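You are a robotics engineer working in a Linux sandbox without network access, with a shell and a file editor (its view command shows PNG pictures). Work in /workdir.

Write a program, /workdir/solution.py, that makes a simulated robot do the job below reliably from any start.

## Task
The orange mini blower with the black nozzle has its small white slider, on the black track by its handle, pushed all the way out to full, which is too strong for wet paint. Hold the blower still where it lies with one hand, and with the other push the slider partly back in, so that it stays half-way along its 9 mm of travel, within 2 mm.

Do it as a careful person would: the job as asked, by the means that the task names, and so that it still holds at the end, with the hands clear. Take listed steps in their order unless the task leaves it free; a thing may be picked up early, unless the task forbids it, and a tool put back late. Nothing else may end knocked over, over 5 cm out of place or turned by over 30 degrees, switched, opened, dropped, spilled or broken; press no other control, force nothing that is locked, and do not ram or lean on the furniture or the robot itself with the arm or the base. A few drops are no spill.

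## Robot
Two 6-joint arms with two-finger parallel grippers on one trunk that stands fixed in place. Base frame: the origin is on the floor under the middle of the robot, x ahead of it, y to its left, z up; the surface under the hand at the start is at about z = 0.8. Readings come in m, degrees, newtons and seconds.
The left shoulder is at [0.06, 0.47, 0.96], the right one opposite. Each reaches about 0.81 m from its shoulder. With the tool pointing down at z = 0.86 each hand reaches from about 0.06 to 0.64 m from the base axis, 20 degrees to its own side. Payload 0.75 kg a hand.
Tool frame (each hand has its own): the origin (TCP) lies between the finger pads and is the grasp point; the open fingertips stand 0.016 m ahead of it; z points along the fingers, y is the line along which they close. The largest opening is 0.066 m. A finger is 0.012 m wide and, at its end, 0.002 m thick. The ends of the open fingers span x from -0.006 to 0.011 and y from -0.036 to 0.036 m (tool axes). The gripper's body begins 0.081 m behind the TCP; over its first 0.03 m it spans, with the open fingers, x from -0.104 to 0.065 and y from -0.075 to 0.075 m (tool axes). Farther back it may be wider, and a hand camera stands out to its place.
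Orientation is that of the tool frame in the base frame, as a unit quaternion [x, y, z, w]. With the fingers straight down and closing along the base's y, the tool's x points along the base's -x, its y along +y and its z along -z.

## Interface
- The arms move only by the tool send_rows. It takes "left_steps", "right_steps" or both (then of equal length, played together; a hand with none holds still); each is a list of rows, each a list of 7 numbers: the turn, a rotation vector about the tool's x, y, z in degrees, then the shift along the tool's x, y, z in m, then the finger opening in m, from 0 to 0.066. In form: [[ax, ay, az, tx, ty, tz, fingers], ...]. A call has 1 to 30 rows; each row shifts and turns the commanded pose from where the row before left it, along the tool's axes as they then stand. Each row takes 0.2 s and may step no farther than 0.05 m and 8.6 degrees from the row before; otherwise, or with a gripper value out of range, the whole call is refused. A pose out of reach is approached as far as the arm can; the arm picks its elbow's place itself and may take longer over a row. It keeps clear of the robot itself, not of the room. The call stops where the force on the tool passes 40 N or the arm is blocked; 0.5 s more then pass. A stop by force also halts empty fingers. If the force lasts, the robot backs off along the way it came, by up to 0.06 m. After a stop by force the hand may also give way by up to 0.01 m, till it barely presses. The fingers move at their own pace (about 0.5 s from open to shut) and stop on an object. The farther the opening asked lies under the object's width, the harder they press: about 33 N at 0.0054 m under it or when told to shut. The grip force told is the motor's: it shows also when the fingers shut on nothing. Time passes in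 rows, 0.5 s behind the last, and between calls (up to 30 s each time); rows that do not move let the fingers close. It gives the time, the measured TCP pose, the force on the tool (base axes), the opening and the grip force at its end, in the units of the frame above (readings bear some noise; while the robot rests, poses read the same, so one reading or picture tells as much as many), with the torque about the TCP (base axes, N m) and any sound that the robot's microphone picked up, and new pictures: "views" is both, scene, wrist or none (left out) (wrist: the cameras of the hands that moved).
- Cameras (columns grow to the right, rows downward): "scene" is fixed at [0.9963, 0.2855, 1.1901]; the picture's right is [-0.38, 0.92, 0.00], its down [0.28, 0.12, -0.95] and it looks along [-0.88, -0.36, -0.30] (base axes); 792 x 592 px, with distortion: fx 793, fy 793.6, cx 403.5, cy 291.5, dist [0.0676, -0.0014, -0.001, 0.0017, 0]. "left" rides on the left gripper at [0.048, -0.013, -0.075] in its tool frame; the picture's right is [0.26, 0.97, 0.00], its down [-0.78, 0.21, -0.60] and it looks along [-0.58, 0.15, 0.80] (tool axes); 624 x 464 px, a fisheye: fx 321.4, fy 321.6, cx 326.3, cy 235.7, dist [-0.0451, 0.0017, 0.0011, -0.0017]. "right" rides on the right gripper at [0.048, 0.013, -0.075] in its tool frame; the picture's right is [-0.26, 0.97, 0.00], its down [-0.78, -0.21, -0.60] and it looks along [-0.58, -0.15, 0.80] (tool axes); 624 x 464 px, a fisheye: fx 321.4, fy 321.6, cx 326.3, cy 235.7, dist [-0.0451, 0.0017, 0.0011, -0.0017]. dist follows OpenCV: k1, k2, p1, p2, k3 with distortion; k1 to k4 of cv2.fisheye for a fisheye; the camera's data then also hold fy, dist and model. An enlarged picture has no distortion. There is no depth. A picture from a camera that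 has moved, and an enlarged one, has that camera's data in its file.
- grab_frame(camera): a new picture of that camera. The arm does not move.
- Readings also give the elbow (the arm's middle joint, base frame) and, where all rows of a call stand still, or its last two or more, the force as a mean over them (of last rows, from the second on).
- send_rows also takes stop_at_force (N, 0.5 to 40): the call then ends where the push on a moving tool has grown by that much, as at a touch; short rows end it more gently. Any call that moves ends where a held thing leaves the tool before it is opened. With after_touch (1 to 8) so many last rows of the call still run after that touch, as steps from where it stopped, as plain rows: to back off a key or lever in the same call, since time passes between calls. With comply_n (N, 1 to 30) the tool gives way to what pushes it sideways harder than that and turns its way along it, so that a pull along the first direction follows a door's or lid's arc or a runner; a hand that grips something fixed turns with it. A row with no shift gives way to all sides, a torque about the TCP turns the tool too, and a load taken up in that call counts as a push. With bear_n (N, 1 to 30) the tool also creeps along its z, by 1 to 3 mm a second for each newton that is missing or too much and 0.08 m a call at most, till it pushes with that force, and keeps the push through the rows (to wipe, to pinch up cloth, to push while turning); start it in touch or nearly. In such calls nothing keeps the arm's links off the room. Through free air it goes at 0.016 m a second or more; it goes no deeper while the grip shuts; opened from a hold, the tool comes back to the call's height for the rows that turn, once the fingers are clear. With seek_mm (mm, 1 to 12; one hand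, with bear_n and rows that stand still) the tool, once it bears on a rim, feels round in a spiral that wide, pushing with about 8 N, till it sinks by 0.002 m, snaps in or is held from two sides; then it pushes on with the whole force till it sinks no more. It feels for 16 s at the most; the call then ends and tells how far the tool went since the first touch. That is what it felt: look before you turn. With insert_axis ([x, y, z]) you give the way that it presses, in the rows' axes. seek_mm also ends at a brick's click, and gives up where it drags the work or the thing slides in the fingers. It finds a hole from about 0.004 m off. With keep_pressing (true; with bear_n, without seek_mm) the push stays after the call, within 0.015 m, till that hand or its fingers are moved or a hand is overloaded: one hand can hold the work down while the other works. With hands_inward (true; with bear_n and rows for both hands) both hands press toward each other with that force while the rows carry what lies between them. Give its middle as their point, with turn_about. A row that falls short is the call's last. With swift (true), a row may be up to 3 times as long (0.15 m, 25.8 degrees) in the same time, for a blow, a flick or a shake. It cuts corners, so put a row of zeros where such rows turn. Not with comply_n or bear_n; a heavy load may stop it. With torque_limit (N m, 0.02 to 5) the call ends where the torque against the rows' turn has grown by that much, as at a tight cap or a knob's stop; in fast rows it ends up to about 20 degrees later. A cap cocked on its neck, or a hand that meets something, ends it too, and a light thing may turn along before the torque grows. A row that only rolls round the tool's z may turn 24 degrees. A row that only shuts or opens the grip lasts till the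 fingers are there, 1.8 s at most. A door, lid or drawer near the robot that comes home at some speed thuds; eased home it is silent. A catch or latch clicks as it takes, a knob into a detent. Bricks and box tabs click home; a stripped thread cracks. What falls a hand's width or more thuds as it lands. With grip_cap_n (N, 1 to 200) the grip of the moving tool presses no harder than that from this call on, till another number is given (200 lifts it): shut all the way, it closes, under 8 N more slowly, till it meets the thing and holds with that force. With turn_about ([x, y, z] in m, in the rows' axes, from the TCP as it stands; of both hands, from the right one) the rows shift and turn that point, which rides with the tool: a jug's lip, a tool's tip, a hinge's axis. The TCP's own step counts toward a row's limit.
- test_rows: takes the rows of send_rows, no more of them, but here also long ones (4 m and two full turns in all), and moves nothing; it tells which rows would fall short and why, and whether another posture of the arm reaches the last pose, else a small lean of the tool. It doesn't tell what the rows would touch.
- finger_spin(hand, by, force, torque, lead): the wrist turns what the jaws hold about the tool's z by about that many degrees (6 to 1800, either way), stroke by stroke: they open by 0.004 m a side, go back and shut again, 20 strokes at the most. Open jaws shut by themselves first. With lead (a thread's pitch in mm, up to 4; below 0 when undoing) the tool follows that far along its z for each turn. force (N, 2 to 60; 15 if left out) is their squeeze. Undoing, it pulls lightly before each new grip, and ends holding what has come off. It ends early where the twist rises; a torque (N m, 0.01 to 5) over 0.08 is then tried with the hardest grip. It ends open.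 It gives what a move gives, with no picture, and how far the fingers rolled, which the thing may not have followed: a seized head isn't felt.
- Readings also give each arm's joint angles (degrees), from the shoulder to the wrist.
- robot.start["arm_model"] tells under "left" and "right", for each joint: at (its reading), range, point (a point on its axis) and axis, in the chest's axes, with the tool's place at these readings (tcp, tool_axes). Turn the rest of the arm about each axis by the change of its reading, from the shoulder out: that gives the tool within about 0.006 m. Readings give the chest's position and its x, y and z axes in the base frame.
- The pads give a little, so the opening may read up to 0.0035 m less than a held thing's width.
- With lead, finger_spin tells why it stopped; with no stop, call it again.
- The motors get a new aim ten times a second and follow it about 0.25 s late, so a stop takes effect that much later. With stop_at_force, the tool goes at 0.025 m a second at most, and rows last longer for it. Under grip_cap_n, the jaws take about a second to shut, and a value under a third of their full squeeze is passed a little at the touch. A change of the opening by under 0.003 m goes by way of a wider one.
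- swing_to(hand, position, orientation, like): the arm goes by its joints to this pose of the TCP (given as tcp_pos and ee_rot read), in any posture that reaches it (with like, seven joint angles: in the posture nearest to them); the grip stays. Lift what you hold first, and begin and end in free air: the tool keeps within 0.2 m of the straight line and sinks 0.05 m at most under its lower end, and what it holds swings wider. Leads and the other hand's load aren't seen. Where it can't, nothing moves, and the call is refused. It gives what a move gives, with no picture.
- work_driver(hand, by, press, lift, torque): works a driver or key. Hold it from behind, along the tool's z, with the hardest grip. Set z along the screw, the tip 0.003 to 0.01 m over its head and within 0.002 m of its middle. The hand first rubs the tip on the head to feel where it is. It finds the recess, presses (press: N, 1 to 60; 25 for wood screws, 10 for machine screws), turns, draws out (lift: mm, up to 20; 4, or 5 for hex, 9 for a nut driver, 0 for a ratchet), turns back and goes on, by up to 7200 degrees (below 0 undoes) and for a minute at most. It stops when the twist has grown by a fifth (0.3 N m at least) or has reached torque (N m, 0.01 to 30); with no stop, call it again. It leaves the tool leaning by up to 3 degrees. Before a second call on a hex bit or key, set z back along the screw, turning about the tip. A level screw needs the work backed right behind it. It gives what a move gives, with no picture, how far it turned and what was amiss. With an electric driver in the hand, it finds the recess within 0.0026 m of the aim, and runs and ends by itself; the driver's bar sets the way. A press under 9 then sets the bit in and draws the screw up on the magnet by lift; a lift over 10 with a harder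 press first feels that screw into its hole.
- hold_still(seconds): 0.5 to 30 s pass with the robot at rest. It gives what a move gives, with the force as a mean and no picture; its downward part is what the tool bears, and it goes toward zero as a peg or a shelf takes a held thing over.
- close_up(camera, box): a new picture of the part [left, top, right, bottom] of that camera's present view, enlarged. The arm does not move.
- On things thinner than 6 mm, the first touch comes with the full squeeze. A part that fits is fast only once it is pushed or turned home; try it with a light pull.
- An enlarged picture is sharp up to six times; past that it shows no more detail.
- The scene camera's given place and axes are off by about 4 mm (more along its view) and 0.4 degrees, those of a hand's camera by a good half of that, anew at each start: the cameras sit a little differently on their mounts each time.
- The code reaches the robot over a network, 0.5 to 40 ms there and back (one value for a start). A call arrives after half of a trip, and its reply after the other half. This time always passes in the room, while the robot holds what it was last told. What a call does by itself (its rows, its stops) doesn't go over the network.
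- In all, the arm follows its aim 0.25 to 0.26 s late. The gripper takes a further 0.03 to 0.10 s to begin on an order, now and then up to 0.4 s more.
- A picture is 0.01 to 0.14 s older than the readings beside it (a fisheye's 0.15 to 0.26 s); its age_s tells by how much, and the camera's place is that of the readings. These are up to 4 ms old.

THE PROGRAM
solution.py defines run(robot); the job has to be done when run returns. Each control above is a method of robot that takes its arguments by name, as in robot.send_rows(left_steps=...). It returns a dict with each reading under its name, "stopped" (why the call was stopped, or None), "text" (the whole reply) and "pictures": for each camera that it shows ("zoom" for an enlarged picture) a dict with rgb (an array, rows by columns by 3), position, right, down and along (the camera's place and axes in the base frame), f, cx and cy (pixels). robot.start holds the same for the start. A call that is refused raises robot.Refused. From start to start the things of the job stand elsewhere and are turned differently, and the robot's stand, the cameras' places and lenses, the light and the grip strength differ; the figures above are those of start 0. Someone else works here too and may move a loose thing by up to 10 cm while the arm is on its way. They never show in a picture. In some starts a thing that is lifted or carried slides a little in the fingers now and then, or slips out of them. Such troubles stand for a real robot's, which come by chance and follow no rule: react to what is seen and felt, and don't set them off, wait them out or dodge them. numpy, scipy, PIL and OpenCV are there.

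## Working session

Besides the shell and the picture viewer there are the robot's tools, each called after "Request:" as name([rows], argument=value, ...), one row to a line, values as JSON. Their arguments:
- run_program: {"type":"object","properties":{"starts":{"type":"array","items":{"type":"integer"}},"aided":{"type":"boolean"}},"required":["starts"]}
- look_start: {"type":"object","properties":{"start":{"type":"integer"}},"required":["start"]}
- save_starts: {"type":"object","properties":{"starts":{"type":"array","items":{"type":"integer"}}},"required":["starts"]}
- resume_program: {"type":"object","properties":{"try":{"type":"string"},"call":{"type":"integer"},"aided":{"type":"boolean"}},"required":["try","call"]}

Start 0 reads:
time_s: 0.0
left_tcp_pos: [0.3657, 0.204, 1.0446]
left_ee_rot: [0.001, 1.0, 0.005, -0.004]
left_force: [0.0, 0.6, -0.2]
left_torque: [-0.05, -0.05, 0.0]
left_opening: 0.0659
left_finger_force: 0.0
left_joint angles: [41.1, 9.4, 0.0, 80.9, 0.0, 90.5, 41.0]
left_elbow: [0.1409, 0.3988, 1.2461]
right_tcp_pos: [0.342, -0.0925, 1.0454]
right_ee_rot: [0.0, 1.0, -0.006, -0.003]
right_force: [0.5, 0.1, -0.2]
right_torque: [-0.04, 0.01, 0.04]
right_opening: 0.0659
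right_finger_force: 0.1
right_joint angles: [53.3, 23.9, 0.0, 59.4, 0.0, 97.5, 53.2]
right_elbow: [0.1651, -0.329, 1.21]
chest position: [0.0001, -0.0001, 0.9601]
chest axes: [[1.0, 0.0, 0.0], [0.0, 1.0, 0.0], [0.0, 0.0, 1.0]]
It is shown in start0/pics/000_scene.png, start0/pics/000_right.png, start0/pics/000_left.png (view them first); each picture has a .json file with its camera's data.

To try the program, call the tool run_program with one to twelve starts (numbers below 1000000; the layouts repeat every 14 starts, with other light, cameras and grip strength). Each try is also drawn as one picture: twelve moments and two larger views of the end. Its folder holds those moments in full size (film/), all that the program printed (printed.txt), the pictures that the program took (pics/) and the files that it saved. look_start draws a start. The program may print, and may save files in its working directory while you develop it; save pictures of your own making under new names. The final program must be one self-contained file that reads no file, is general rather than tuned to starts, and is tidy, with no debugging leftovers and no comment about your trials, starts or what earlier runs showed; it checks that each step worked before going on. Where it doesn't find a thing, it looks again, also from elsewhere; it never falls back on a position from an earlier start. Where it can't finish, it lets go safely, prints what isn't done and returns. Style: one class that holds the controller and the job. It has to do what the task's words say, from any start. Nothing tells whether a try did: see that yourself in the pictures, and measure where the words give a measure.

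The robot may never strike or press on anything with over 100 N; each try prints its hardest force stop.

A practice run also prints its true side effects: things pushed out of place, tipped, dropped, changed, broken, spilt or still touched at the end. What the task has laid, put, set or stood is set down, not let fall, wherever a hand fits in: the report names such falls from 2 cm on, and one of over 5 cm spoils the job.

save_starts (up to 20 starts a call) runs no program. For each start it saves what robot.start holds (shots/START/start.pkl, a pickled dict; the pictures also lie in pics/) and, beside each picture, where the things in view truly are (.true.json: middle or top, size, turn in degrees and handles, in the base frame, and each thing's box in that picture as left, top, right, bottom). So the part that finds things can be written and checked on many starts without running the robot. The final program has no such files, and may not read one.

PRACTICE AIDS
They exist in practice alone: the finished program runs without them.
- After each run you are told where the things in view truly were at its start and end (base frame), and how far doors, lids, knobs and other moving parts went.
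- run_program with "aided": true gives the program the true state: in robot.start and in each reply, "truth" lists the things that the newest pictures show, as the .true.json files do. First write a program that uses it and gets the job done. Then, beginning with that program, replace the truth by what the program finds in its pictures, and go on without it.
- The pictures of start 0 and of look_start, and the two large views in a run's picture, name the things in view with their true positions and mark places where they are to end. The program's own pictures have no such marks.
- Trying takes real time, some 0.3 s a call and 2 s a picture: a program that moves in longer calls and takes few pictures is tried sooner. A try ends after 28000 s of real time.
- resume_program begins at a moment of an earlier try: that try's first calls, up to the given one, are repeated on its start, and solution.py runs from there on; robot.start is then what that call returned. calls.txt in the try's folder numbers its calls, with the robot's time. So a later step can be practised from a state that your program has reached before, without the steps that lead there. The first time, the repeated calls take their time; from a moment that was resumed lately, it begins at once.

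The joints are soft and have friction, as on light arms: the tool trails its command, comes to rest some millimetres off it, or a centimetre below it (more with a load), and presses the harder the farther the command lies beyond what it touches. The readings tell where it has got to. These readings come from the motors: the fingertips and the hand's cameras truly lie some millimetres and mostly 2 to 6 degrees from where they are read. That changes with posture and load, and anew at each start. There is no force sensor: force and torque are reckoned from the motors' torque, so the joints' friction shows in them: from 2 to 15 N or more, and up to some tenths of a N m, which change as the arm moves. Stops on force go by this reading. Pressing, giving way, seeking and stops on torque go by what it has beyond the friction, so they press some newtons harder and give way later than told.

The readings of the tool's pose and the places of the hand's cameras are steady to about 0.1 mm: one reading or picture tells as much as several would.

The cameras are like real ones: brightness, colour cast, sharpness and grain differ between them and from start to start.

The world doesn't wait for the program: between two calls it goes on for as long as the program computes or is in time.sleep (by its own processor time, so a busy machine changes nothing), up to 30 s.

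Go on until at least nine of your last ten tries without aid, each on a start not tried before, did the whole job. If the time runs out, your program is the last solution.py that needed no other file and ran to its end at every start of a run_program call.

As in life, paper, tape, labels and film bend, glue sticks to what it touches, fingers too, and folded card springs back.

```bash
cd /workdir; ls -laR . | head -50; cat start0/pics/*.json; nproc; free -g; python3 -c "import cv2, scipy, numpy; print(cv2.__version__, scipy.__version__, numpy.__version__)"
```

```text
.:
total 16
drwxr-xr-x  4 agent agent 4096 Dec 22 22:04 .
drwxr-xr-x 22 root  root  4096 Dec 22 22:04 ..
drwxr-xr-x  2 agent agent 4096 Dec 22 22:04 pics
drwxr-xr-x  3 agent agent 4096 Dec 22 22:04 start0

./pics:
total 8
drwxr-xr-x 2 agent agent 4096 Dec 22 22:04 .
drwxr-xr-x 4 agent agent 4096 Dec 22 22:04 ..

./start0:
total 12
drwxr-xr-x 3 agent agent 4096 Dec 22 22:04 .
drwxr-xr-x 4 agent agent 4096 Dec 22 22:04 ..
drwxr-xr-x 2 agent agent 4096 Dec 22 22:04 pics

./start0/pics:
total 1348
drwxr-xr-x 2 agent agent   4096 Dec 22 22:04 .
drwxr-xr-x 3 agent agent   4096 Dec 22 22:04 ..
-rw-r--r-- 1 agent agent    271 Jan  1  1970 000_left.json
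-rw-r--r-- 1 agent agent 342262 Jan  1  1970 000_left.png
-rw-r--r-- 1 agent agent    278 Jan  1  1970 000_right.json
-rw-r--r-- 1 agent agent 340477 Jan  1  1970 000_right.png
-rw-r--r-- 1 agent agent    272 Jan  1  1970 000_scene.json
-rw-r--r-- 1 agent agent 669430 Jan  1  1970 000_scene.png
{"position": [0.319, 0.1912, 1.12], "right": [-0.2537, 0.9672, 0.0119], "down": [0.7824, 0.1979, 0.5905], "along": [0.5688, 0.1591, -0.807], "f": 321.4, "cx": 326.3, "cy": 235.7, "fy": 321.6, "dist": [-0.0451, 0.0017, 0.0011, -0.0017], "model": "fisheye", "age_s": 0.206}{"position": [0.2948, -0.0783, 1.1213], "right": [0.2568, 0.9663, -0.0132], "down": [0.7804, -0.1993, 0.5928], "along": [0.5701, -0.1625, -0.8053], "f": 321.4, "cx": 326.3, "cy": 235.7, "fy": 321.6, "dist": [-0.0451, 0.0017, 0.0011, -0.0017], "model": "fisheye", "age_s": 0.166}{"position": [0.9963, 0.2855, 1.1901], "right": [-0.3814, 0.9244, 0.0], "down": [0.281, 0.116, -0.9527], "along": [-0.8806, -0.3634, -0.304], "f": 793.0, "cx": 403.5, "cy": 291.5, "fy": 793.6, "dist": [0.0676, -0.0014, -0.001, 0.0017, 0], "model": "radial", "age_s": 0.06}2
               total        used        free      shared  buff/cache   available
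Mem:               3           0           3           0           0           3
Swap:              0           0           0
4.12.0 1.16.1 2.3.5
```

View /workdir/start0/pics/000_scene.png

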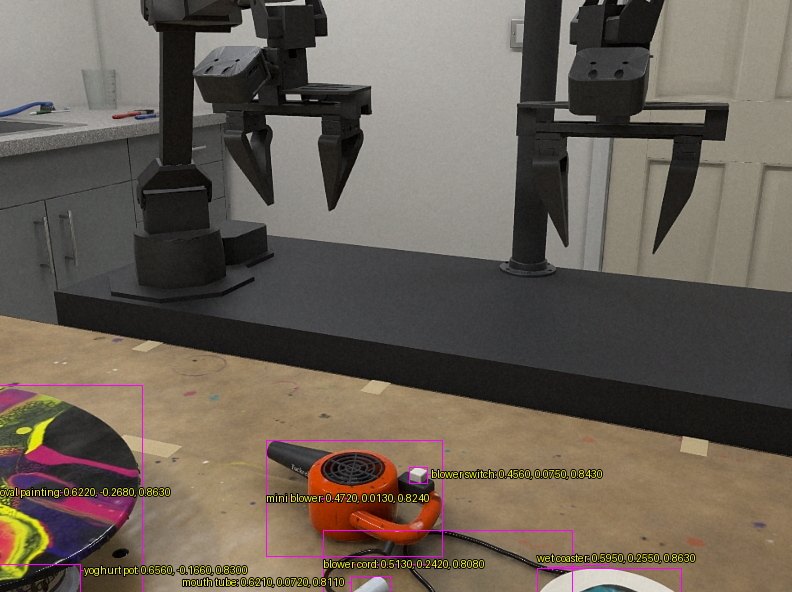

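View /workdir/start0/pics/000_right.png

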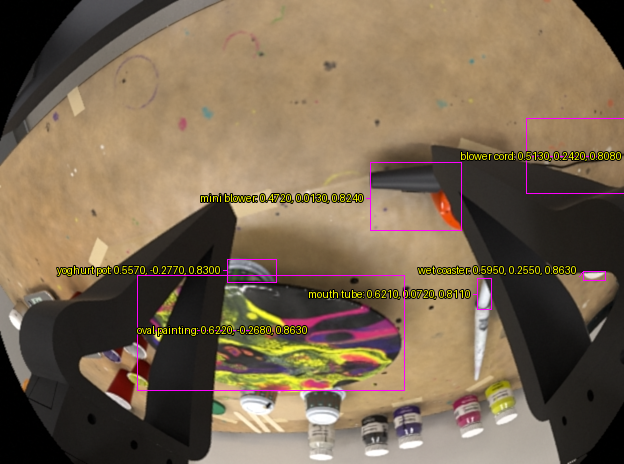

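View /workdir/start0/pics/000_left.png

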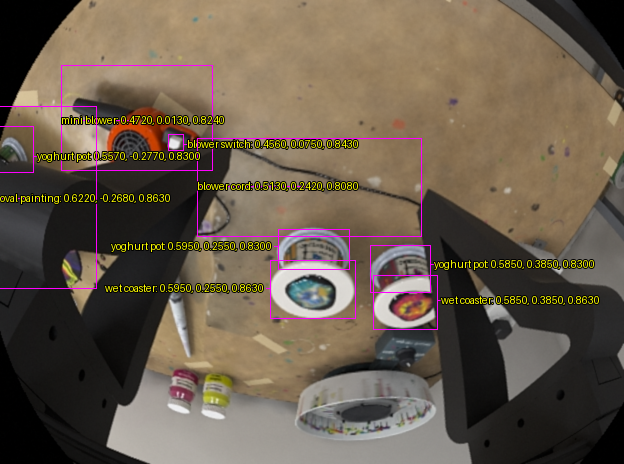

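Request:
save_starts(starts=[0,1,2,3,4,5,6,7,8,9,10,11,12,13,14,15,16,17,18,19])

```text
shots/0: start.pkl, pics/000_scene.true.json, pics/000_right.true.json, pics/000_left.true.json
shots/1: start.pkl, pics/000_scene.true.json, pics/000_right.true.json, pics/000_left.true.json
shots/2: start.pkl, pics/000_scene.true.json, pics/000_right.true.json, pics/000_left.true.json
shots/3: start.pkl, pics/000_scene.true.json, pics/000_right.true.json, pics/000_left.true.json
shots/4: start.pkl, pics/000_scene.true.json, pics/000_right.true.json, pics/000_left.true.json
shots/5: start.pkl, pics/000_scene.true.json, pics/000_right.true.json, pics/000_left.true.json
shots/6: start.pkl, pics/000_scene.true.json, pics/000_right.true.json, pics/000_left.true.json
shots/7: start.pkl, pics/000_scene.true.json, pics/000_right.true.json, pics/000_left.true.json
shots/8: start.pkl, pics/000_scene.true.json, pics/000_right.true.json, pics/000_left.true.json
shots/9: start.pkl, pics/000_scene.true.json, pics/000_right.true.json, pics/000_left.true.json
shots/10: start.pkl, pics/000_scene.true.json, pics/000_right.true.json, pics/000_left.true.json
shots/11: start.pkl, pics/000_scene.true.json, pics/000_right.true.json, pics/000_left.true.json
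shots/12: start.pkl, pics/000_scene.true.json, pics/000_right.true.json, pics/000_left.true.json
shots/13: start.pkl, pics/000_scene.true.json, pics/000_right.true.json, pics/000_left.true.json
shots/14: start.pkl, pics/000_scene.true.json, pics/000_right.true.json, pics/000_left.true.json
shots/15: start.pkl, pics/000_scene.true.json, pics/000_right.true.json, pics/000_left.true.json
shots/16: start.pkl, pics/000_scene.true.json, pics/000_right.true.json, pics/000_left.true.json
shots/17: start.pkl, pics/000_scene.true.json, pics/000_right.true.json, pics/000_left.true.json
shots/18: start.pkl, pics/000_scene.true.json, pics/000_right.true.json, pics/000_left.true.json
shots/19: start.pkl, pics/000_scene.true.json, pics/000_right.true.json, pics/000_left.true.json
```

```bash
cd /workdir; ls -R shots/0; cat shots/0/pics/000_scene.true.json; echo; python3 -c "
import pickle
d=pickle.load(open('shots/0/start.pkl','rb'))
for k,v in d.items():
    if k=='pictures':
        for c,p in v.items(): print(c,{a:(b if a!='rgb' else b.shape) for a,b in p.items()})
    else: print(k,repr(v))
"
```

```text
shots/0:
pics
start.pkl

shots/0/pics:
000_left.json
000_left.png
000_left.true.json
000_right.json
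000_right.png
000_right.true.json
000_scene.json
000_scene.png
000_scene.true.json
{"time_s": 0.0, "things": [{"name": "mini blower", "centre": [0.472, 0.013, 0.824], "size": [0.192, 0.078, 0.048], "yaw": 79.0, "tilt": 0, "foot_top_z": [0.8, 0.848], "box": [266, 440, 442, 556]}, {"name": "blower switch", "centre": [0.456, 0.075, 0.843], "handles": [[0.456, 0.075, 0.845]], "moves": "slides", "axis": [0.19, 0.98, 0.0], "now": 0.009, "shut_open": [0.0, 0.009], "box": [409, 467, 427, 483]}, {"name": "blower cord", "centre": [0.513, 0.242, 0.808], "corners": [[0.585, 0.059, 0.819], [0.532, 0.56, 0.857], [0.532, 0.56, 0.857], [0.474, 0.085, 0.802]], "top_z": 0.858, "box": [323, 530, 572, 596]}, {"name": "wet coaster", "centre": [0.595, 0.255, 0.863], "size": [0.1, 0.1, 0.006], "yaw": 110.0, "tilt": 0, "foot_top_z": [0.86, 0.866], "box": [537, 568, 681, 597]}, {"name": "yoghurt pot", "centre": [0.595, 0.255, 0.83], "size": [0.096, 0.096, 0.061], "yaw": 30.0, "tilt": 180, "foot_top_z": [0.8, 0.861]}, {"name": "wet coaster", "centre": [0.585, 0.385, 0.863], "size": [0.1, 0.1, 0.006], "yaw": 70.0, "tilt": 0, "foot_top_z": [0.86, 0.866]}, {"name": "yoghurt pot", "centre": [0.557, -0.277, 0.83], "size": [0.096, 0.096, 0.061], "yaw": 170.0, "tilt": 180, "foot_top_z": [0.8, 0.861]}, {"name": "yoghurt pot", "centre": [0.585, 0.385, 0.83], "size": [0.096, 0.096, 0.061], "yaw": 30.0, "tilt": 180, "foot_top_z": [0.8, 0.861]}, {"name": "mouth tube", "centre": [0.621, 0.072, 0.811], "size": [0.051, 0.024, 0.135], "yaw": -86.0, "tilt": 89, "foot_top_z": [0.797, 0.824], "box": [351, 576, 390, 594]}, {"name": "oval painting", "centre": [0.622, -0.268, 0.863], "size": [0.387, 0.25, 0.006], "yaw": -105.0, "tilt": 0, "foot_top_z": [0.86, 0.866], "box": [-10, 385, 142, 596]}, {"name": "yoghurt pot",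 "centre": [0.656, -0.166, 0.83], "size": [0.096, 0.096, 0.061], "yaw": -70.0, "tilt": 180, "foot_top_z": [0.8, 0.861], "box": [-10, 564, 80, 599]}]}
stopped None
text 'time_s: 0.0\nleft_tcp_pos: [0.3657, 0.204, 1.0446]\nleft_ee_rot: [0.001, 1.0, 0.005, -0.004]\nleft_force: [0.0, 0.6, -0.2]\nleft_torque: [-0.05, -0.05, 0.0]\nleft_opening: 0.0659\nleft_finger_force: 0.0\nleft_joint angles: [41.1, 9.4, 0.0, 80.9, 0.0, 90.5, 41.0]\nleft_elbow: [0.1409, 0.3988, 1.2461]\nright_tcp_pos: [0.342, -0.0925, 1.0454]\nright_ee_rot: [0.0, 1.0, -0.006, -0.003]\nright_force: [0.5, 0.1, -0.2]\nright_torque: [-0.04, 0.01, 0.04]\nright_opening: 0.0659\nright_finger_force: 0.1\nright_joint angles: [53.3, 23.9, 0.0, 59.4, 0.0, 97.5, 53.2]\nright_elbow: [0.1651, -0.329, 1.21]\nchest position: [0.0001, -0.0001, 0.9601]\nchest axes: [[1.0, 0.0, 0.0], [0.0, 1.0, 0.0], [0.0, 0.0, 1.0]]'
time_s 0.0
left_tcp_pos [0.3657, 0.204, 1.0446]
left_ee_rot [0.001, 1.0, 0.005, -0.004]
left_force [0.0, 0.6, -0.2]
left_torque [-0.05, -0.05, 0.0]
left_opening 0.0659
left_finger_force 0.0
left_joint angles [41.1, 9.4, 0.0, 80.9, 0.0, 90.5, 41.0]
left_elbow [0.1409, 0.3988, 1.2461]
right_tcp_pos [0.342, -0.0925, 1.0454]
right_ee_rot [0.0, 1.0, -0.006, -0.003]
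right_force [0.5, 0.1, -0.2]
right_torque [-0.04, 0.01, 0.04]
right_opening 0.0659
right_finger_force 0.1
right_joint angles [53.3, 23.9, 0.0, 59.4, 0.0, 97.5, 53.2]
right_elbow [0.1651, -0.329, 1.21]
chest position [0.0001, -0.0001, 0.9601]
chest axes [[1.0, 0.0, 0.0], [0.0, 1.0, 0.0], [0.0, 0.0, 1.0]]
scene {'position': array([0.9963, 0.2855, 1.1901]), 'right': array([-0.3814,  0.9244,  0.    ]), 'down': array([ 0.281 ,  0.116 , -0.9527]), 'along': array([-0.8806, -0.3634, -0.304 ]), 'f': 793.0, 'cx': 403.5, 'cy': 291.5, 'fy': 793.6, 'dist': array([ 0.0676, -0.0014, -0.001 ,  0.0017,  0.    ]), 'model': 'radial', 'age_s': 0.06, 'rgb': (592, 792, 3)}
right {'position': array([ 0.2948, -0.0783,  1.1213]), 'right': array([ 0.2568,  0.9663, -0.0132]), 'down': array([ 0.7804, -0.1993,  0.5928]), 'along': array([ 0.5701, -0.1625, -0.8053]), 'f': 321.4, 'cx': 326.3, 'cy': 235.7, 'fy': 321.6, 'dist': array([-0.0451,  0.0017,  0.0011, -0.0017]), 'model': 'fisheye', 'age_s': 0.166, 'rgb': (464, 624, 3)}
left {'position': array([0.319 , 0.1912, 1.12  ]), 'right': array([-0.2537,  0.9672,  0.0119]), 'down': array([0.7824, 0.1979, 0.5905]), 'along': array([ 0.5688,  0.1591, -0.807 ]), 'f': 321.4, 'cx': 326.3, 'cy': 235.7, 'fy': 321.6, 'dist': array([-0.0451,  0.0017,  0.0011, -0.0017]), 'model': 'fisheye', 'age_s': 0.206, 'rgb': (464, 624, 3)}
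arm_model {'left': {'at': [41.08, 9.44, 0.0, 80.91, -0.03, 90.45, 40.97], 'range': [[-175.0, 175.0], [-104.0, 70.0], [0.0, 0.0], [2.0, 178.0], [-175.0, 175.0], [-105.0, 126.0], [-175.0, 175.0]], 'point': [[0.06, 0.47, -0.048], [0.06, 0.47, 0.0], [0.06, 0.47, 0.0], [0.1414, 0.3991, 0.2862], [0.2921, 0.2677, 0.2849], [0.3675, 0.202, 0.2843], [0.3664, 0.203, 0.1796]], 'axis': [[0.0, 0.0, -1.0], [0.6571, 0.7538, 0.0], [0.0, 0.0, 0.0], [0.6571, 0.7538, 0.0], [-0.7538, 0.6571, 0.0061], [0.6571, 0.7538, 0.0005], [0.0102, -0.0096, 0.9999]], 'slides': [False, False, False, False, False, False, False], 'tcp': [0.3655, 0.2039, 0.0846], 'tool_axes': [[-1.0, 0.001, 0.0094], [0.0011, 1.0, 0.0096], [-0.0094, 0.0096, -0.9999]]}, 'right': {'at': [53.26, 23.88, 0.0, 59.43, -0.02, 97.5, 53.18], 'range': [[-175.0, 175.0], [-104.0, 70.0], [0.0, 0.0], [2.0, 178.0], [-175.0, 175.0], [-105.0, 126.0], [-175.0, 175.0]], 'point': [[0.06, -0.47, -0.0481], [0.06, -0.47, 0.0], [0.06, -0.47, 0.0], [0.1652, -0.329, 0.2502], [0.284, -0.1699, 0.2735], [0.3434, -0.0903, 0.2852], [0.3426, -0.0915, 0.1804]], 'axis': [[0.0, 0.0, 1.0], [-0.8014, 0.5982, 0.0], [0.0, 0.0, 0.0], [-0.8014, 0.5982, 0.0], [0.5941, 0.7959, 0.1165], [-0.8014, 0.5982, -0.0003], [-0.0082, -0.0116, -0.9999]], 'slides': [False, False, False, False, False, False, False], 'tcp': [0.3419, -0.0926, 0.0854], 'tool_axes': [[-1.0, -0.0005, 0.0074], [-0.0006, 0.9999, -0.0116], [-0.0074, -0.0116, -0.9999]]}}
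```

```bash
cd /workdir; python3 -c "
import pickle,json
for s in range(20):
    d=pickle.load(open(f'shots/{s}/start.pkl','rb'))
    print(s,d['left_tcp_pos'],d['right_tcp_pos'],d['pictures']['scene']['position'],d['pictures']['scene']['f'])
    seen=set()
    for c in ['scene','left','right']:
        t=json.load(open(f'shots/{s}/pics/000_{c}.true.json'))
        for o in (t if isinstance(t,list) else t['things']):
            if 'blower' in o['name'] and 'cord' not in o['name'] and o['name'] not in seen:
                seen.add(o['name']); print('   ',c,o)
"
```

```text
0 [0.3657, 0.204, 1.0446] [0.342, -0.0925, 1.0454] [0.9963 0.2855 1.1901] 793.0
    scene {'name': 'mini blower', 'centre': [0.472, 0.013, 0.824], 'size': [0.192, 0.078, 0.048], 'yaw': 79.0, 'tilt': 0, 'foot_top_z': [0.8, 0.848], 'box': [266, 440, 442, 556]}
    scene {'name': 'blower switch', 'centre': [0.456, 0.075, 0.843], 'handles': [[0.456, 0.075, 0.845]], 'moves': 'slides', 'axis': [0.19, 0.98, 0.0], 'now': 0.009, 'shut_open': [0.0, 0.009], 'box': [409, 467, 427, 483]}
1 [0.3208, 0.1506, 1.0644] [0.2756, -0.0894, 1.0788] [ 0.5256 -0.6634  1.1375] 793.0
    scene {'name': 'mini blower', 'centre': [0.434, -0.034, 0.824], 'size': [0.192, 0.078, 0.048], 'yaw': 109.0, 'tilt': 0, 'foot_top_z': [0.8, 0.848], 'box': [458, 416, 552, 533]}
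    scene {'name': 'blower switch', 'centre': [0.389, 0.012, 0.843], 'handles': [[0.389, 0.012, 0.845]], 'moves': 'slides', 'axis': [-0.33, 0.95, 0.0], 'now': 0.009, 'shut_open': [0.0, 0.009], 'box': [463, 409, 476, 422]}
2 [0.2843, 0.058, 1.0774] [0.3102, -0.1715, 1.0536] [0.6523 0.5394 1.1282] 793.0
    scene {'name': 'mini blower', 'centre': [0.424, -0.047, 0.824], 'size': [0.192, 0.078, 0.048], 'yaw': 177.0, 'tilt': 1, 'foot_top_z': [0.799, 0.85], 'box': [194, 452, 423, 539]}
    scene {'name': 'blower switch', 'centre': [0.365, -0.072, 0.844], 'handles': [[0.365, -0.072, 0.846]], 'moves': 'slides', 'axis': [-1.0, 0.04, 0.01], 'now': 0.009, 'shut_open': [0.0, 0.009], 'box': [359, 444, 374, 458]}
3 [0.2898, 0.0133, 1.0518] [0.3747, -0.2583, 1.0773] [1.0043 0.1414 1.1193] 793.0
    scene {'name': 'mini blower', 'centre': [0.45, -0.168, 0.824], 'size': [0.192, 0.078, 0.048], 'yaw': 10.0, 'tilt': 0, 'foot_top_z': [0.8, 0.848], 'box': [252, 427, 392, 533]}
    scene {'name': 'blower switch', 'centre': [0.503, -0.132, 0.843], 'handles': [[0.503, -0.132, 0.845]], 'moves': 'slides', 'axis': [0.99, 0.17, 0.0], 'now': 0.009, 'shut_open': [0.0, 0.009], 'box': [334, 480, 352, 496]}
4 [0.3495, 0.0547, 0.9975] [0.4557, -0.3838, 1.0522] [ 0.9386 -0.4124  1.2634] 793.0
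    scene {'name': 'mini blower', 'centre': [0.406, -0.127, 0.824], 'size': [0.192, 0.078, 0.048], 'yaw': -21.0, 'tilt': 0, 'foot_top_z': [0.8, 0.848], 'box': [439, 366, 534, 499]}
    scene {'name': 'blower switch', 'centre': [0.47, -0.122, 0.843], 'handles': [[0.47, -0.122, 0.845]], 'moves': 'slides', 'axis': [0.94, -0.35, 0.0], 'now': 0.009, 'shut_open': [0.0, 0.009], 'box': [515, 444, 530, 459]}
5 [0.2897, -0.0016, 0.9963] [0.3853, -0.3695, 1.0221] [0.8183 0.3201 1.1189] 793.0
    scene {'name': 'mini blower', 'centre': [0.44, -0.101, 0.824], 'size': [0.192, 0.078, 0.048], 'yaw': -126.0, 'tilt': 0, 'foot_top_z': [0.8, 0.848], 'box': [316, 459, 417, 595]}
    scene {'name': 'blower switch', 'centre': [0.429, -0.164, 0.843], 'handles': [[0.429, -0.164, 0.845]], 'moves': 'slides', 'axis': [-0.58, -0.81, 0.0], 'now': 0.009, 'shut_open': [0.0, 0.009], 'box': [321, 456, 335, 470]}
6 [0.3542, 0.0109, 0.9971] [0.3011, -0.2911, 1.1179] [0.8681 0.1595 1.1097] 793.0
    scene {'name': 'mini blower', 'centre': [0.384, -0.076, 0.824], 'size': [0.192, 0.078, 0.048], 'yaw': -94.0, 'tilt': 0, 'foot_top_z': [0.8, 0.848], 'box': [306, 487, 541, 595]}
    scene {'name': 'blower switch', 'centre': [0.407, -0.136, 0.843], 'handles': [[0.407, -0.136, 0.845]], 'moves': 'slides', 'axis': [-0.07, -1.0, 0.0], 'now': 0.009, 'shut_open': [0.0, 0.009], 'box': [321, 502, 342, 520]}
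7 [0.2808, 0.0722, 1.0497] [0.4171, -0.319, 1.066] [ 0.9898 -0.1617  1.2418] 793.0
    scene {'name': 'mini blower', 'centre': [0.441, -0.1, 0.824], 'size': [0.192, 0.078, 0.048], 'yaw': 154.0, 'tilt': 0, 'foot_top_z': [0.8, 0.848], 'box': [381, 393, 530, 532]}
    scene {'name': 'blower switch', 'centre': [0.377, -0.1, 0.843], 'handles': [[0.377, -0.1, 0.845]], 'moves': 'slides', 'axis': [-0.9, 0.43, 0.0], 'now': 0.009, 'shut_open': [0.0, 0.009], 'box': [444, 385, 459, 401]}
8 [0.3477, 0.0657, 0.9981] [0.3156, -0.2746, 1.1175] [ 0.9528 -0.3843  1.1268] 793.0
    scene {'name': 'mini blower', 'centre': [0.415, -0.103, 0.824], 'size': [0.192, 0.078, 0.048], 'yaw': -37.0, 'tilt': 0, 'foot_top_z': [0.8, 0.848], 'box': [390, 405, 507, 517]}
    scene {'name': 'blower switch', 'centre': [0.478, -0.116, 0.843], 'handles': [[0.478, -0.116, 0.845]], 'moves': 'slides', 'axis': [0.8, -0.6, 0.0], 'now': 0.009, 'shut_open': [0.0, 0.009], 'box': [476, 463, 493, 480]}
9 [0.2881, 0.0353, 1.0653] [0.3958, -0.3715, 1.1154] [ 0.9416 -0.3842  1.2654] 793.0
    scene {'name': 'mini blower', 'centre': [0.437, -0.171, 0.824], 'size': [0.192, 0.078, 0.048], 'yaw': 123.0, 'tilt': 0, 'foot_top_z': [0.8, 0.848], 'box': [372, 390, 555, 510]}
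    scene {'name': 'blower switch', 'centre': [0.383, -0.137, 0.843], 'handles': [[0.383, -0.137, 0.845]], 'moves': 'slides', 'axis': [-0.54, 0.84, 0.0], 'now': 0.009, 'shut_open': [0.0, 0.009], 'box': [474, 382, 490, 398]}
10 [0.3079, 0.1753, 1.0659] [0.3365, -0.1104, 1.0256] [0.8176 0.5043 1.2145] 793.0
    scene {'name': 'mini blower', 'centre': [0.419, -0.009, 0.825], 'size': [0.192, 0.078, 0.048], 'yaw': 34.0, 'tilt': 2, 'foot_top_z': [0.797, 0.853], 'box': [274, 403, 401, 511]}
    scene {'name': 'blower switch', 'centre': [0.451, 0.046, 0.845], 'handles': [[0.451, 0.046, 0.847]], 'moves': 'slides', 'axis': [0.83, 0.56, 0.03], 'now': 0.009, 'shut_open': [0.0, 0.009], 'box': [350, 463, 367, 479]}
    scene {'name': 'blower plug', 'centre': [0.532, 0.49, 0.845], 'size': [0.038, 0.03, 0.047], 'yaw': -90.0, 'tilt': 0, 'foot_top_z': [0.822, 0.869]}
11 [0.3006, 0.1877, 1.0876] [0.2772, -0.0861, 1.0733] [0.9038 0.2356 1.1707] 793.0
    scene {'name': 'mini blower', 'centre': [0.332, 0.024, 0.824], 'size': [0.192, 0.078, 0.048], 'yaw': 54.0, 'tilt': 0, 'foot_top_z': [0.8, 0.848], 'box': [326, 429, 463, 555]}
    scene {'name': 'blower switch', 'centre': [0.345, 0.087, 0.843], 'handles': [[0.345, 0.087, 0.845]], 'moves': 'slides', 'axis': [0.59, 0.81, 0.0], 'now': 0.009, 'shut_open': [0.0, 0.009], 'box': [434, 473, 452, 490]}
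12 [0.3436, 0.0847, 0.9985] [0.3141, -0.2767, 1.1042] [ 0.9759 -0.2459  1.0792] 793.0
    scene {'name': 'mini blower', 'centre': [0.386, -0.126, 0.824], 'size': [0.192, 0.078, 0.048], 'yaw': 9.0, 'tilt': 0, 'foot_top_z': [0.8, 0.848], 'box': [356, 426, 481, 541]}
    scene {'name': 'blower switch', 'centre': [0.44, -0.09, 0.843], 'handles': [[0.44, -0.09, 0.845]], 'moves': 'slides', 'axis': [0.99, 0.15, 0.0], 'now': 0.009, 'shut_open': [0.0, 0.009], 'box': [453, 468, 472, 484]}
13 [0.2899, -0.0038, 0.9971] [0.3554, -0.4218, 1.1128] [ 0.8721 -0.595   1.1335] 793.0
    scene {'name': 'mini blower', 'centre': [0.377, -0.136, 0.824], 'size': [0.192, 0.078, 0.048], 'yaw': -156.0, 'tilt': 0, 'foot_top_z': [0.8, 0.848], 'box': [457, 413, 655, 499]}
    scene {'name': 'blower switch', 'centre': [0.335, -0.184, 0.843], 'handles': [[0.335, -0.184, 0.845]], 'moves': 'slides', 'axis': [-0.91, -0.41, 0.0], 'now': 0.009, 'shut_open': [0.0, 0.009], 'box': [471, 422, 487, 436]}
14 [0.401, 0.2484, 1.0439] [0.3458, -0.074, 0.997] [-0.1581  0.5084  1.2168] 793.0
    scene {'name': 'mini blower', 'centre': [0.472, 0.013, 0.824], 'size': [0.192, 0.078, 0.048], 'yaw': 79.0, 'tilt': 0, 'foot_top_z': [0.8, 0.848], 'box': [304, 399, 472, 463]}
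    scene {'name': 'blower switch', 'centre': [0.456, 0.075, 0.843], 'handles': [[0.456, 0.075, 0.845]], 'moves': 'slides', 'axis': [0.19, 0.98, 0.0], 'now': 0.009, 'shut_open': [0.0, 0.009], 'box': [342, 428, 356, 440]}
    scene {'name': 'blower plug', 'centre': [0.532, 0.59, 0.845], 'size': [0.038, 0.03, 0.047], 'yaw': -90.0, 'tilt': 0, 'foot_top_z': [0.822, 0.869]}
15 [0.3184, 0.1549, 1.0369] [0.3163, -0.1599, 1.0792] [ 0.5681 -0.6156  1.2495] 793.0
    scene {'name': 'mini blower', 'centre': [0.434, -0.034, 0.824], 'size': [0.192, 0.078, 0.048], 'yaw': 109.0, 'tilt': 0, 'foot_top_z': [0.8, 0.848], 'box': [471, 382, 559, 520]}
    scene {'name': 'blower switch', 'centre': [0.389, 0.012, 0.843], 'handles': [[0.389, 0.012, 0.845]], 'moves': 'slides', 'axis': [-0.33, 0.94, 0.0], 'now': 0.009, 'shut_open': [0.0, 0.009], 'box': [477, 379, 489, 392]}
16 [0.3498, 0.056, 0.997] [0.3594, -0.2141, 1.0276] [ 0.9372 -0.3256  1.1724] 793.0
    scene {'name': 'mini blower', 'centre': [0.424, -0.047, 0.824], 'size': [0.192, 0.078, 0.048], 'yaw': 177.0, 'tilt': 1, 'foot_top_z': [0.799, 0.85], 'box': [405, 411, 520, 551]}
    scene {'name': 'blower switch', 'centre': [0.365, -0.072, 0.844], 'handles': [[0.365, -0.072, 0.846]], 'moves': 'slides', 'axis': [-1.0, 0.04, 0.01], 'now': 0.009, 'shut_open': [0.0, 0.009], 'box': [412, 413, 427, 428]}
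17 [0.3504, 0.0511, 1.0201] [0.4019, -0.3504, 1.032] [ 0.9903 -0.3316  1.2248] 793.0
    scene {'name': 'mini blower', 'centre': [0.45, -0.168, 0.824], 'size': [0.192, 0.078, 0.048], 'yaw': 10.0, 'tilt': 0, 'foot_top_z': [0.8, 0.848], 'box': [390, 388, 510, 529]}
    scene {'name': 'blower switch', 'centre': [0.503, -0.132, 0.843], 'handles': [[0.503, -0.132, 0.845]], 'moves': 'slides', 'axis': [0.99, 0.17, 0.0], 'now': 0.009, 'shut_open': [0.0, 0.009], 'box': [483, 455, 502, 473]}
18 [0.3522, 0.0379, 1.0297] [0.4048, -0.3413, 1.0408] [ 0.9955 -0.2525  1.0902] 793.0
    scene {'name': 'mini blower', 'centre': [0.406, -0.127, 0.824], 'size': [0.192, 0.078, 0.048], 'yaw': -21.0, 'tilt': 0, 'foot_top_z': [0.8, 0.848], 'box': [384, 432, 504, 543]}
    scene {'name': 'blower switch', 'centre': [0.47, -0.122, 0.843], 'handles': [[0.47, -0.122, 0.845]], 'moves': 'slides', 'axis': [0.94, -0.35, 0.0], 'now': 0.009, 'shut_open': [0.0, 0.009], 'box': [475, 486, 492, 503]}
19 [0.3484, 0.0632, 0.9968] [0.3804, -0.3321, 1.0626] [ 0.9742 -0.0575  1.2542] 793.0
    scene {'name': 'mini blower', 'centre': [0.44, -0.101, 0.824], 'size': [0.192, 0.078, 0.048], 'yaw': -126.0, 'tilt': 0, 'foot_top_z': [0.8, 0.848], 'box': [346, 411, 527, 547]}
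    scene {'name': 'blower switch', 'centre': [0.429, -0.164, 0.843], 'handles': [[0.429, -0.164, 0.845]], 'moves': 'slides', 'axis': [-0.58, -0.81, 0.0], 'now': 0.009, 'shut_open': [0.0, 0.009], 'box': [357, 428, 375, 444]}
```

```bash
cd /workdir; mkdir -p v; cat > mont.py <<'E'
import pickle,json,cv2,numpy as np
ims=[];crops=[]
for s in range(20):
    d=pickle.load(open(f'shots/{s}/start.pkl','rb'))
    im=d['pictures']['scene']['rgb'][...,::-1].copy()
    t=json.load(open(f'shots/{s}/pics/000_scene.true.json'))
    b=[o for o in t['things'] if o['name']=='mini blower'][0]['box']
    cx,cy=(b[0]+b[2])/2,(b[1]+b[3])/2
    c=cv2.getRectSubPix(im,(200,160),(cx,cy)); c=cv2.resize(c,None,fx=2,fy=2,interpolation=cv2.INTER_CUBIC)
    cv2.putText(c,str(s),(5,20),0,.7,(0,255,0),2); crops.append(c)
    im=cv2.resize(im,None,fx=.5,fy=.5,interpolation=cv2.INTER_AREA);cv2.putText(im,str(s),(5,20),0,.7,(0,255,0),2); ims.append(im)
cv2.imwrite('v/scenes.png',np.vstack([np.hstack(ims[i:i+4]) for i in range(0,20,4)]))
cv2.imwrite('v/crops.png',np.vstack([np.hstack(crops[i:i+4]) for i in range(0,20,4)]))
E
python3 mont.py
```

```text
(no output)
```

View /workdir/v/scenes.png

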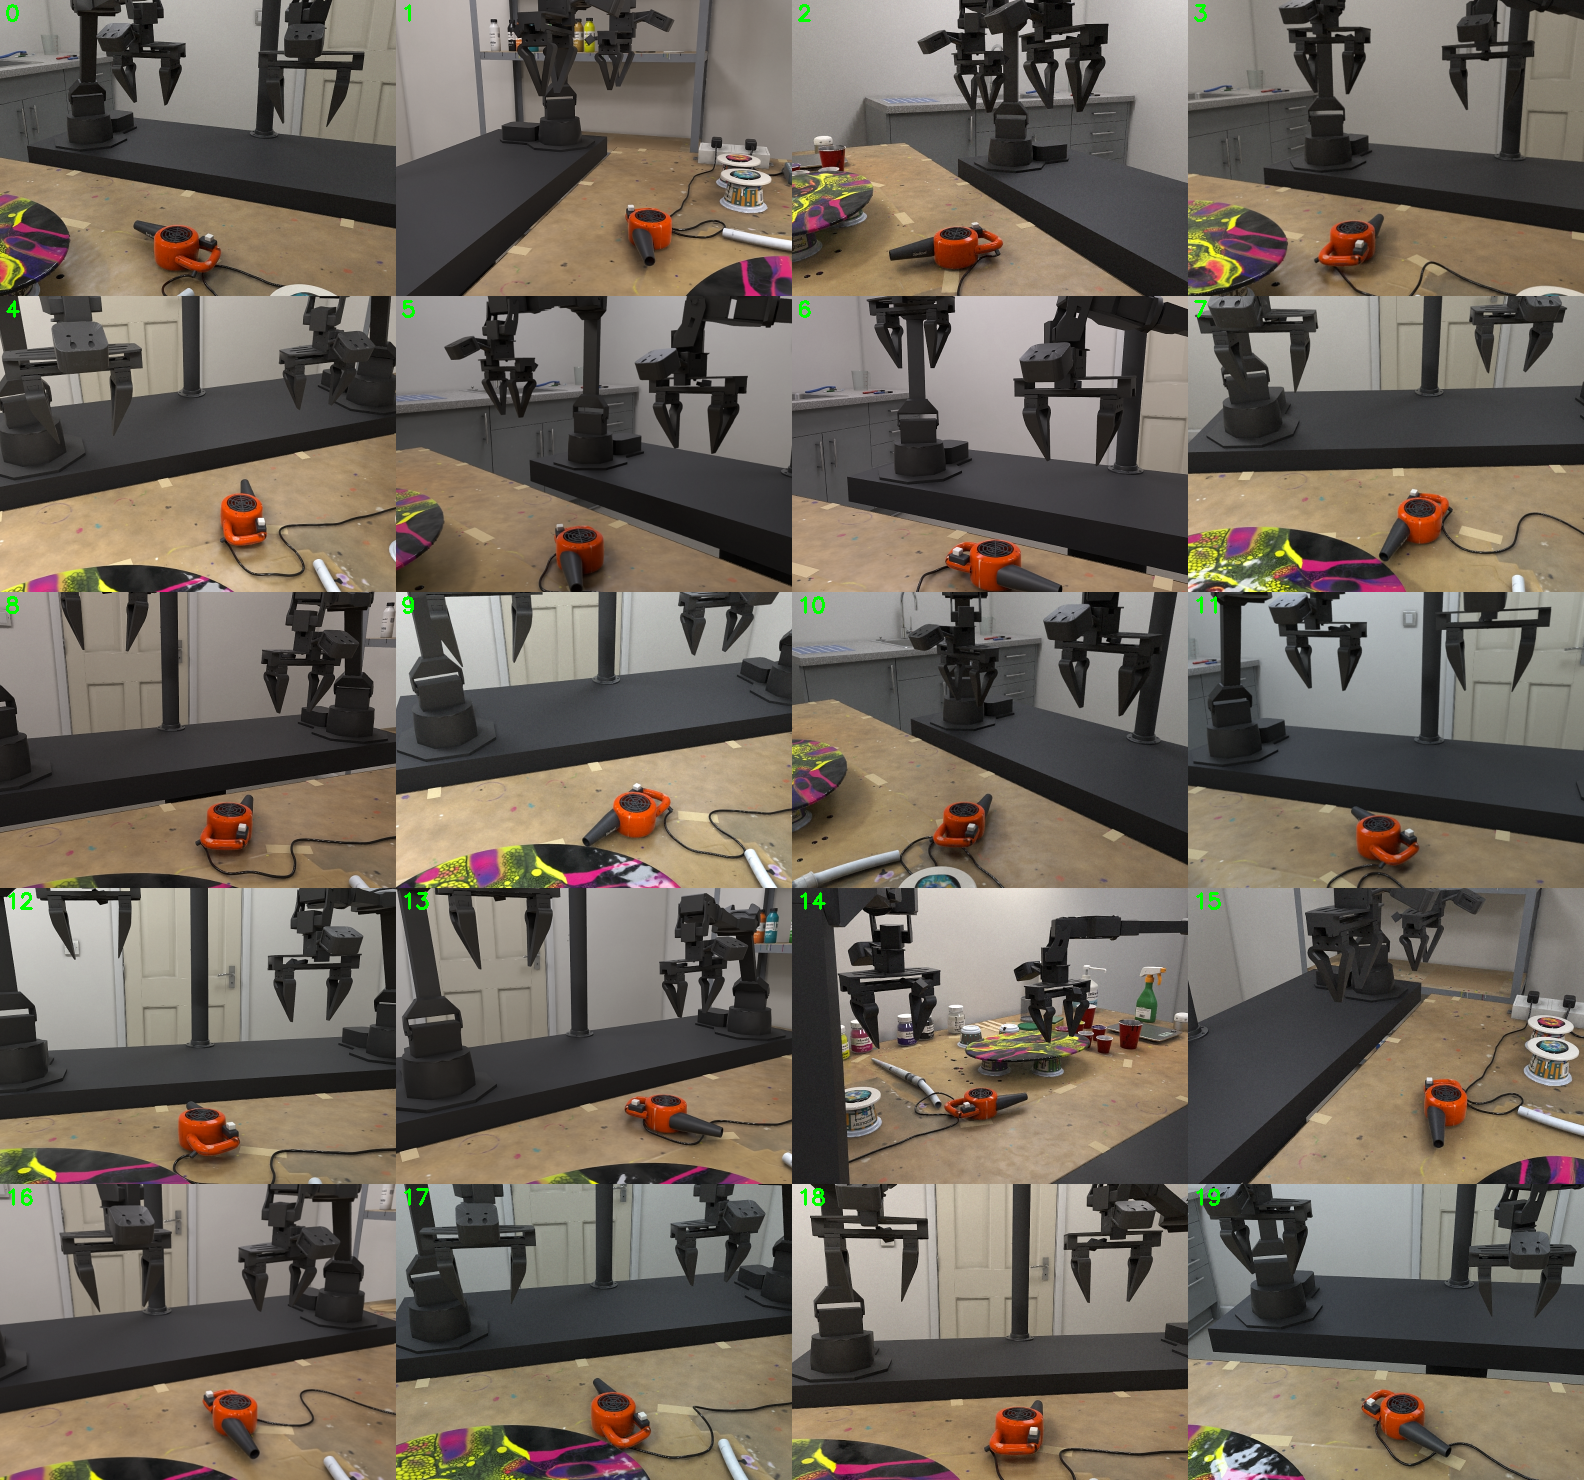

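View /workdir/v/crops.png

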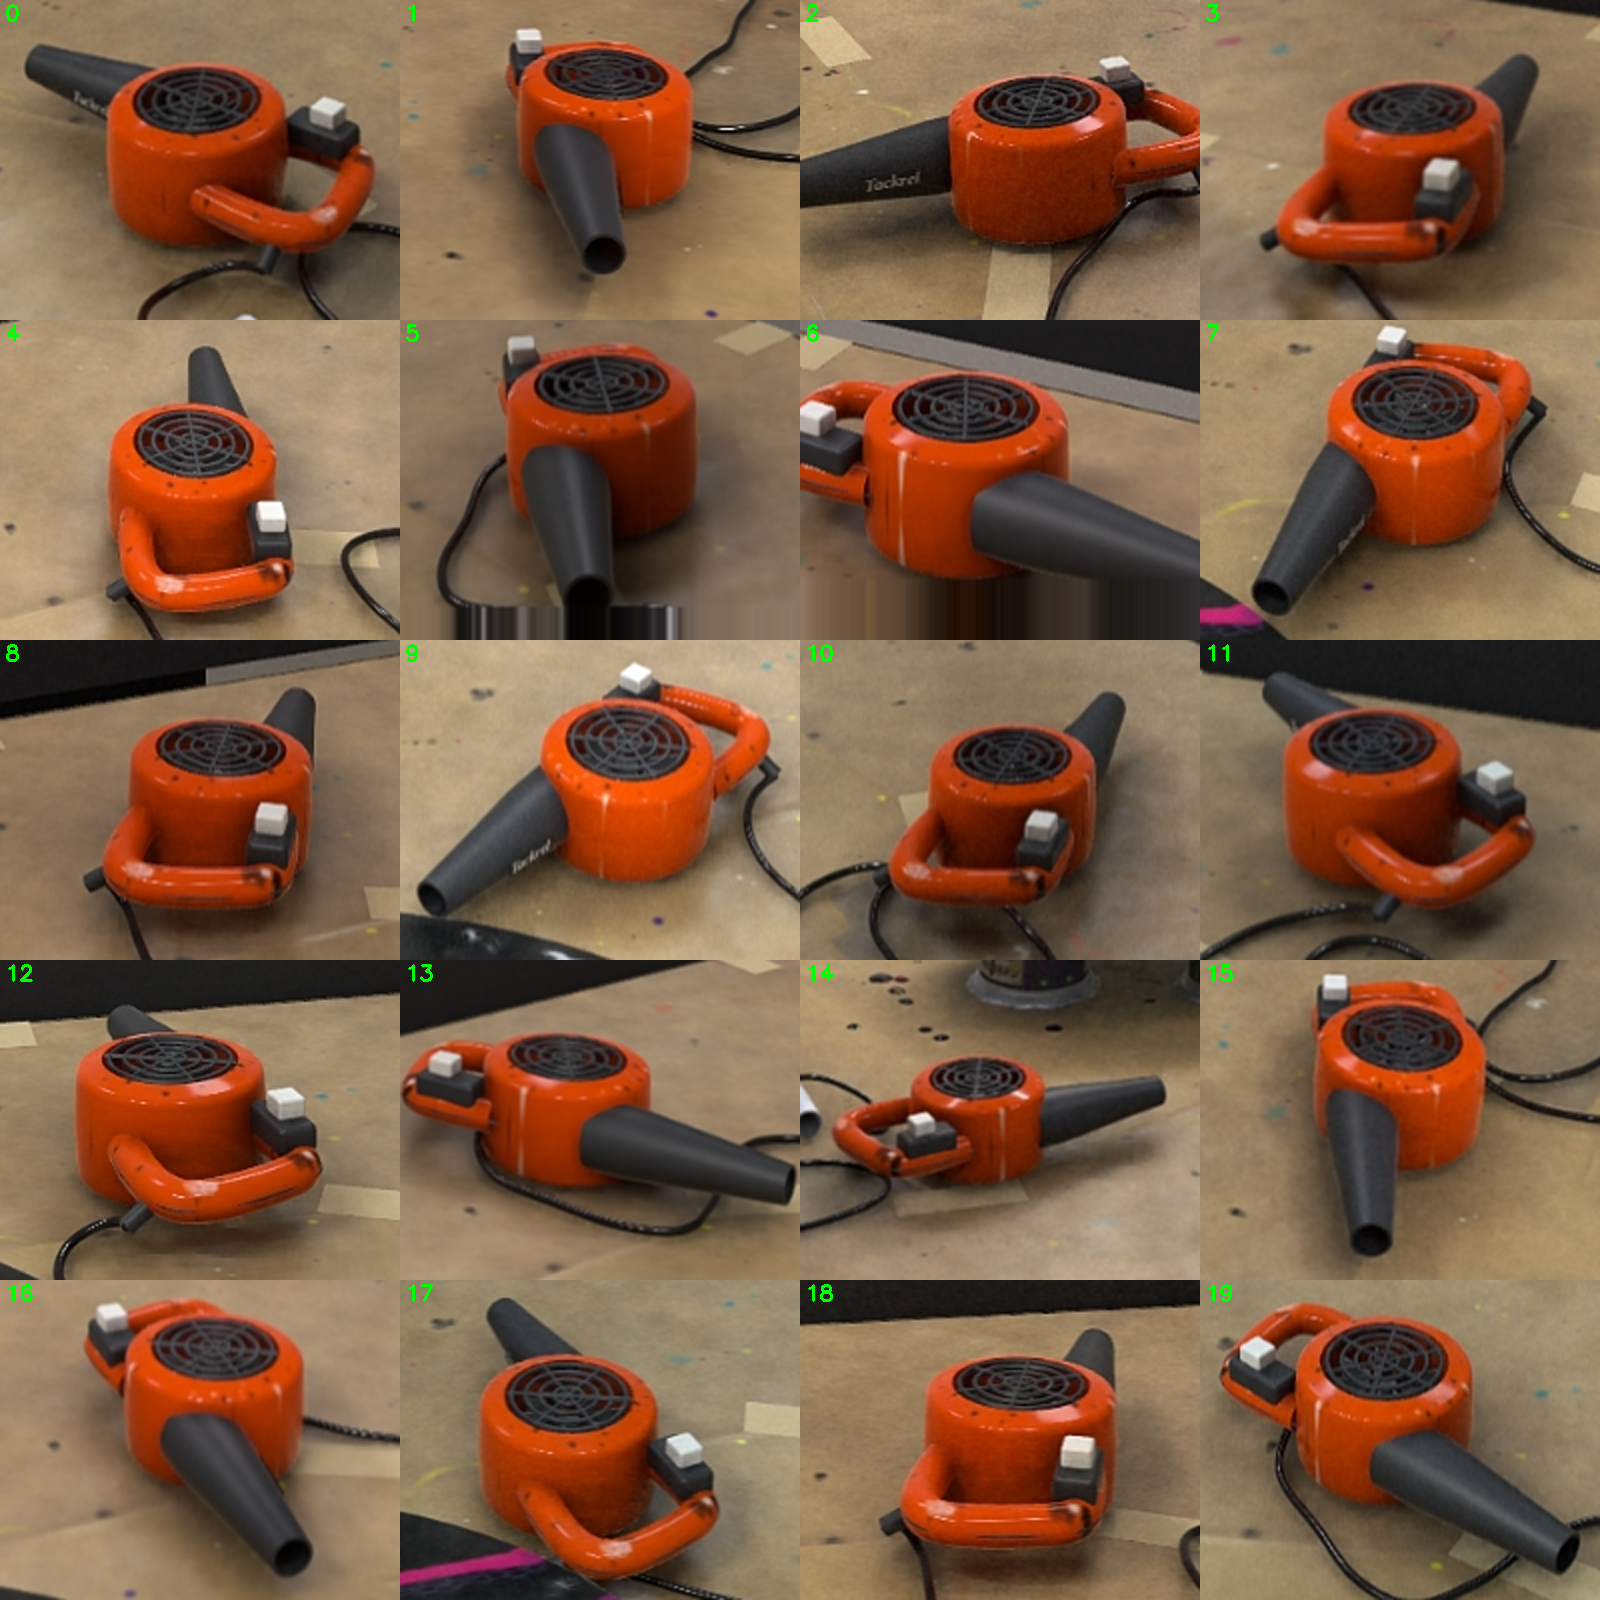

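```bash
cd /workdir; cat > solution.py <<'E'
import numpy as np, pickle
from scipy.spatial.transform import Rotation as Rot
def run(robot):
    log=[robot.start]
    st=robot.start
    print(st['truth'])
    tr=st['truth']
    things=tr if isinstance(tr,list) else tr.get('scene',tr)
    if isinstance(things,dict): things=things['things']
    b=[o for o in things if o['name']=='mini blower'][0]
    s=[o for o in things if o['name']=='blower switch'][0]
    p=st['pictures']['scene']
    def proj(P):
        d=np.array(P)-p['position']; z=d@p['along']
        return p['cx']+p['f']*(d@p['right'])/z,p['cy']+p['f']*(d@p['down'])/z
    for P,w in((b['centre'],130),(s['centre'],50)):
        u,v=proj(P)
        r=robot.close_up(camera='scene',box=[int(u-w),int(v-w*.75),int(u+w),min(592,int(v+w*.75))]); log.append(r)
        print(r['text']); print({k:(v if k!='rgb' else v.shape) for k,v in r['pictures']['zoom'].items()})
    def show(r):
        log.append(r); print(r['time_s'],r['left_tcp_pos'],r['left_ee_rot'],r['left_force'],r['left_joint angles'],r['stopped'])
    z=[0,0,0,0,0,0,0.066]
    r=robot.send_rows(left_steps=[z]);show(r);print(r['text'])
    for i in range(2):
        show(robot.send_rows(left_steps=[z]))
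    for i in range(12):
        show(robot.send_rows(left_steps=[[0,0,0,0,-0.001,0,0.066]]))
    for i in range(12):
        show(robot.send_rows(left_steps=[[0,0,0,0,0.001,0,0.066]]))
    for i in range(12):
        show(robot.send_rows(left_steps=[[0,0,0,0,0,0.001,0.066]]))
    for i in range(12):
        show(robot.send_rows(left_steps=[[0,0,0,0,0,-0.001,0.066]]))
    r=robot.send_rows(left_steps=[[0,0,0,-0.02,-0.025,0.025,0.066]]*5,views='both');show(r)
    r=robot.send_rows(left_steps=[[0,0,0,0,0,0,0.0]],right_steps=[[0,0,0,0,0,0,0.0]],views='both');show(r)
    r=robot.close_up(camera='left',box=[240,100,420,240]);log.append(r)
    print(r['text']); print({k:(v if k!='rgb' else v.shape) for k,v in r['pictures']['zoom'].items()})
    r=robot.test_rows(left_steps=[[0,0,0,0,-0.3,0,0.0]]);print(r)
    pickle.dump(log,open('log.pkl','wb'))
E
```

```text
(no output)
```

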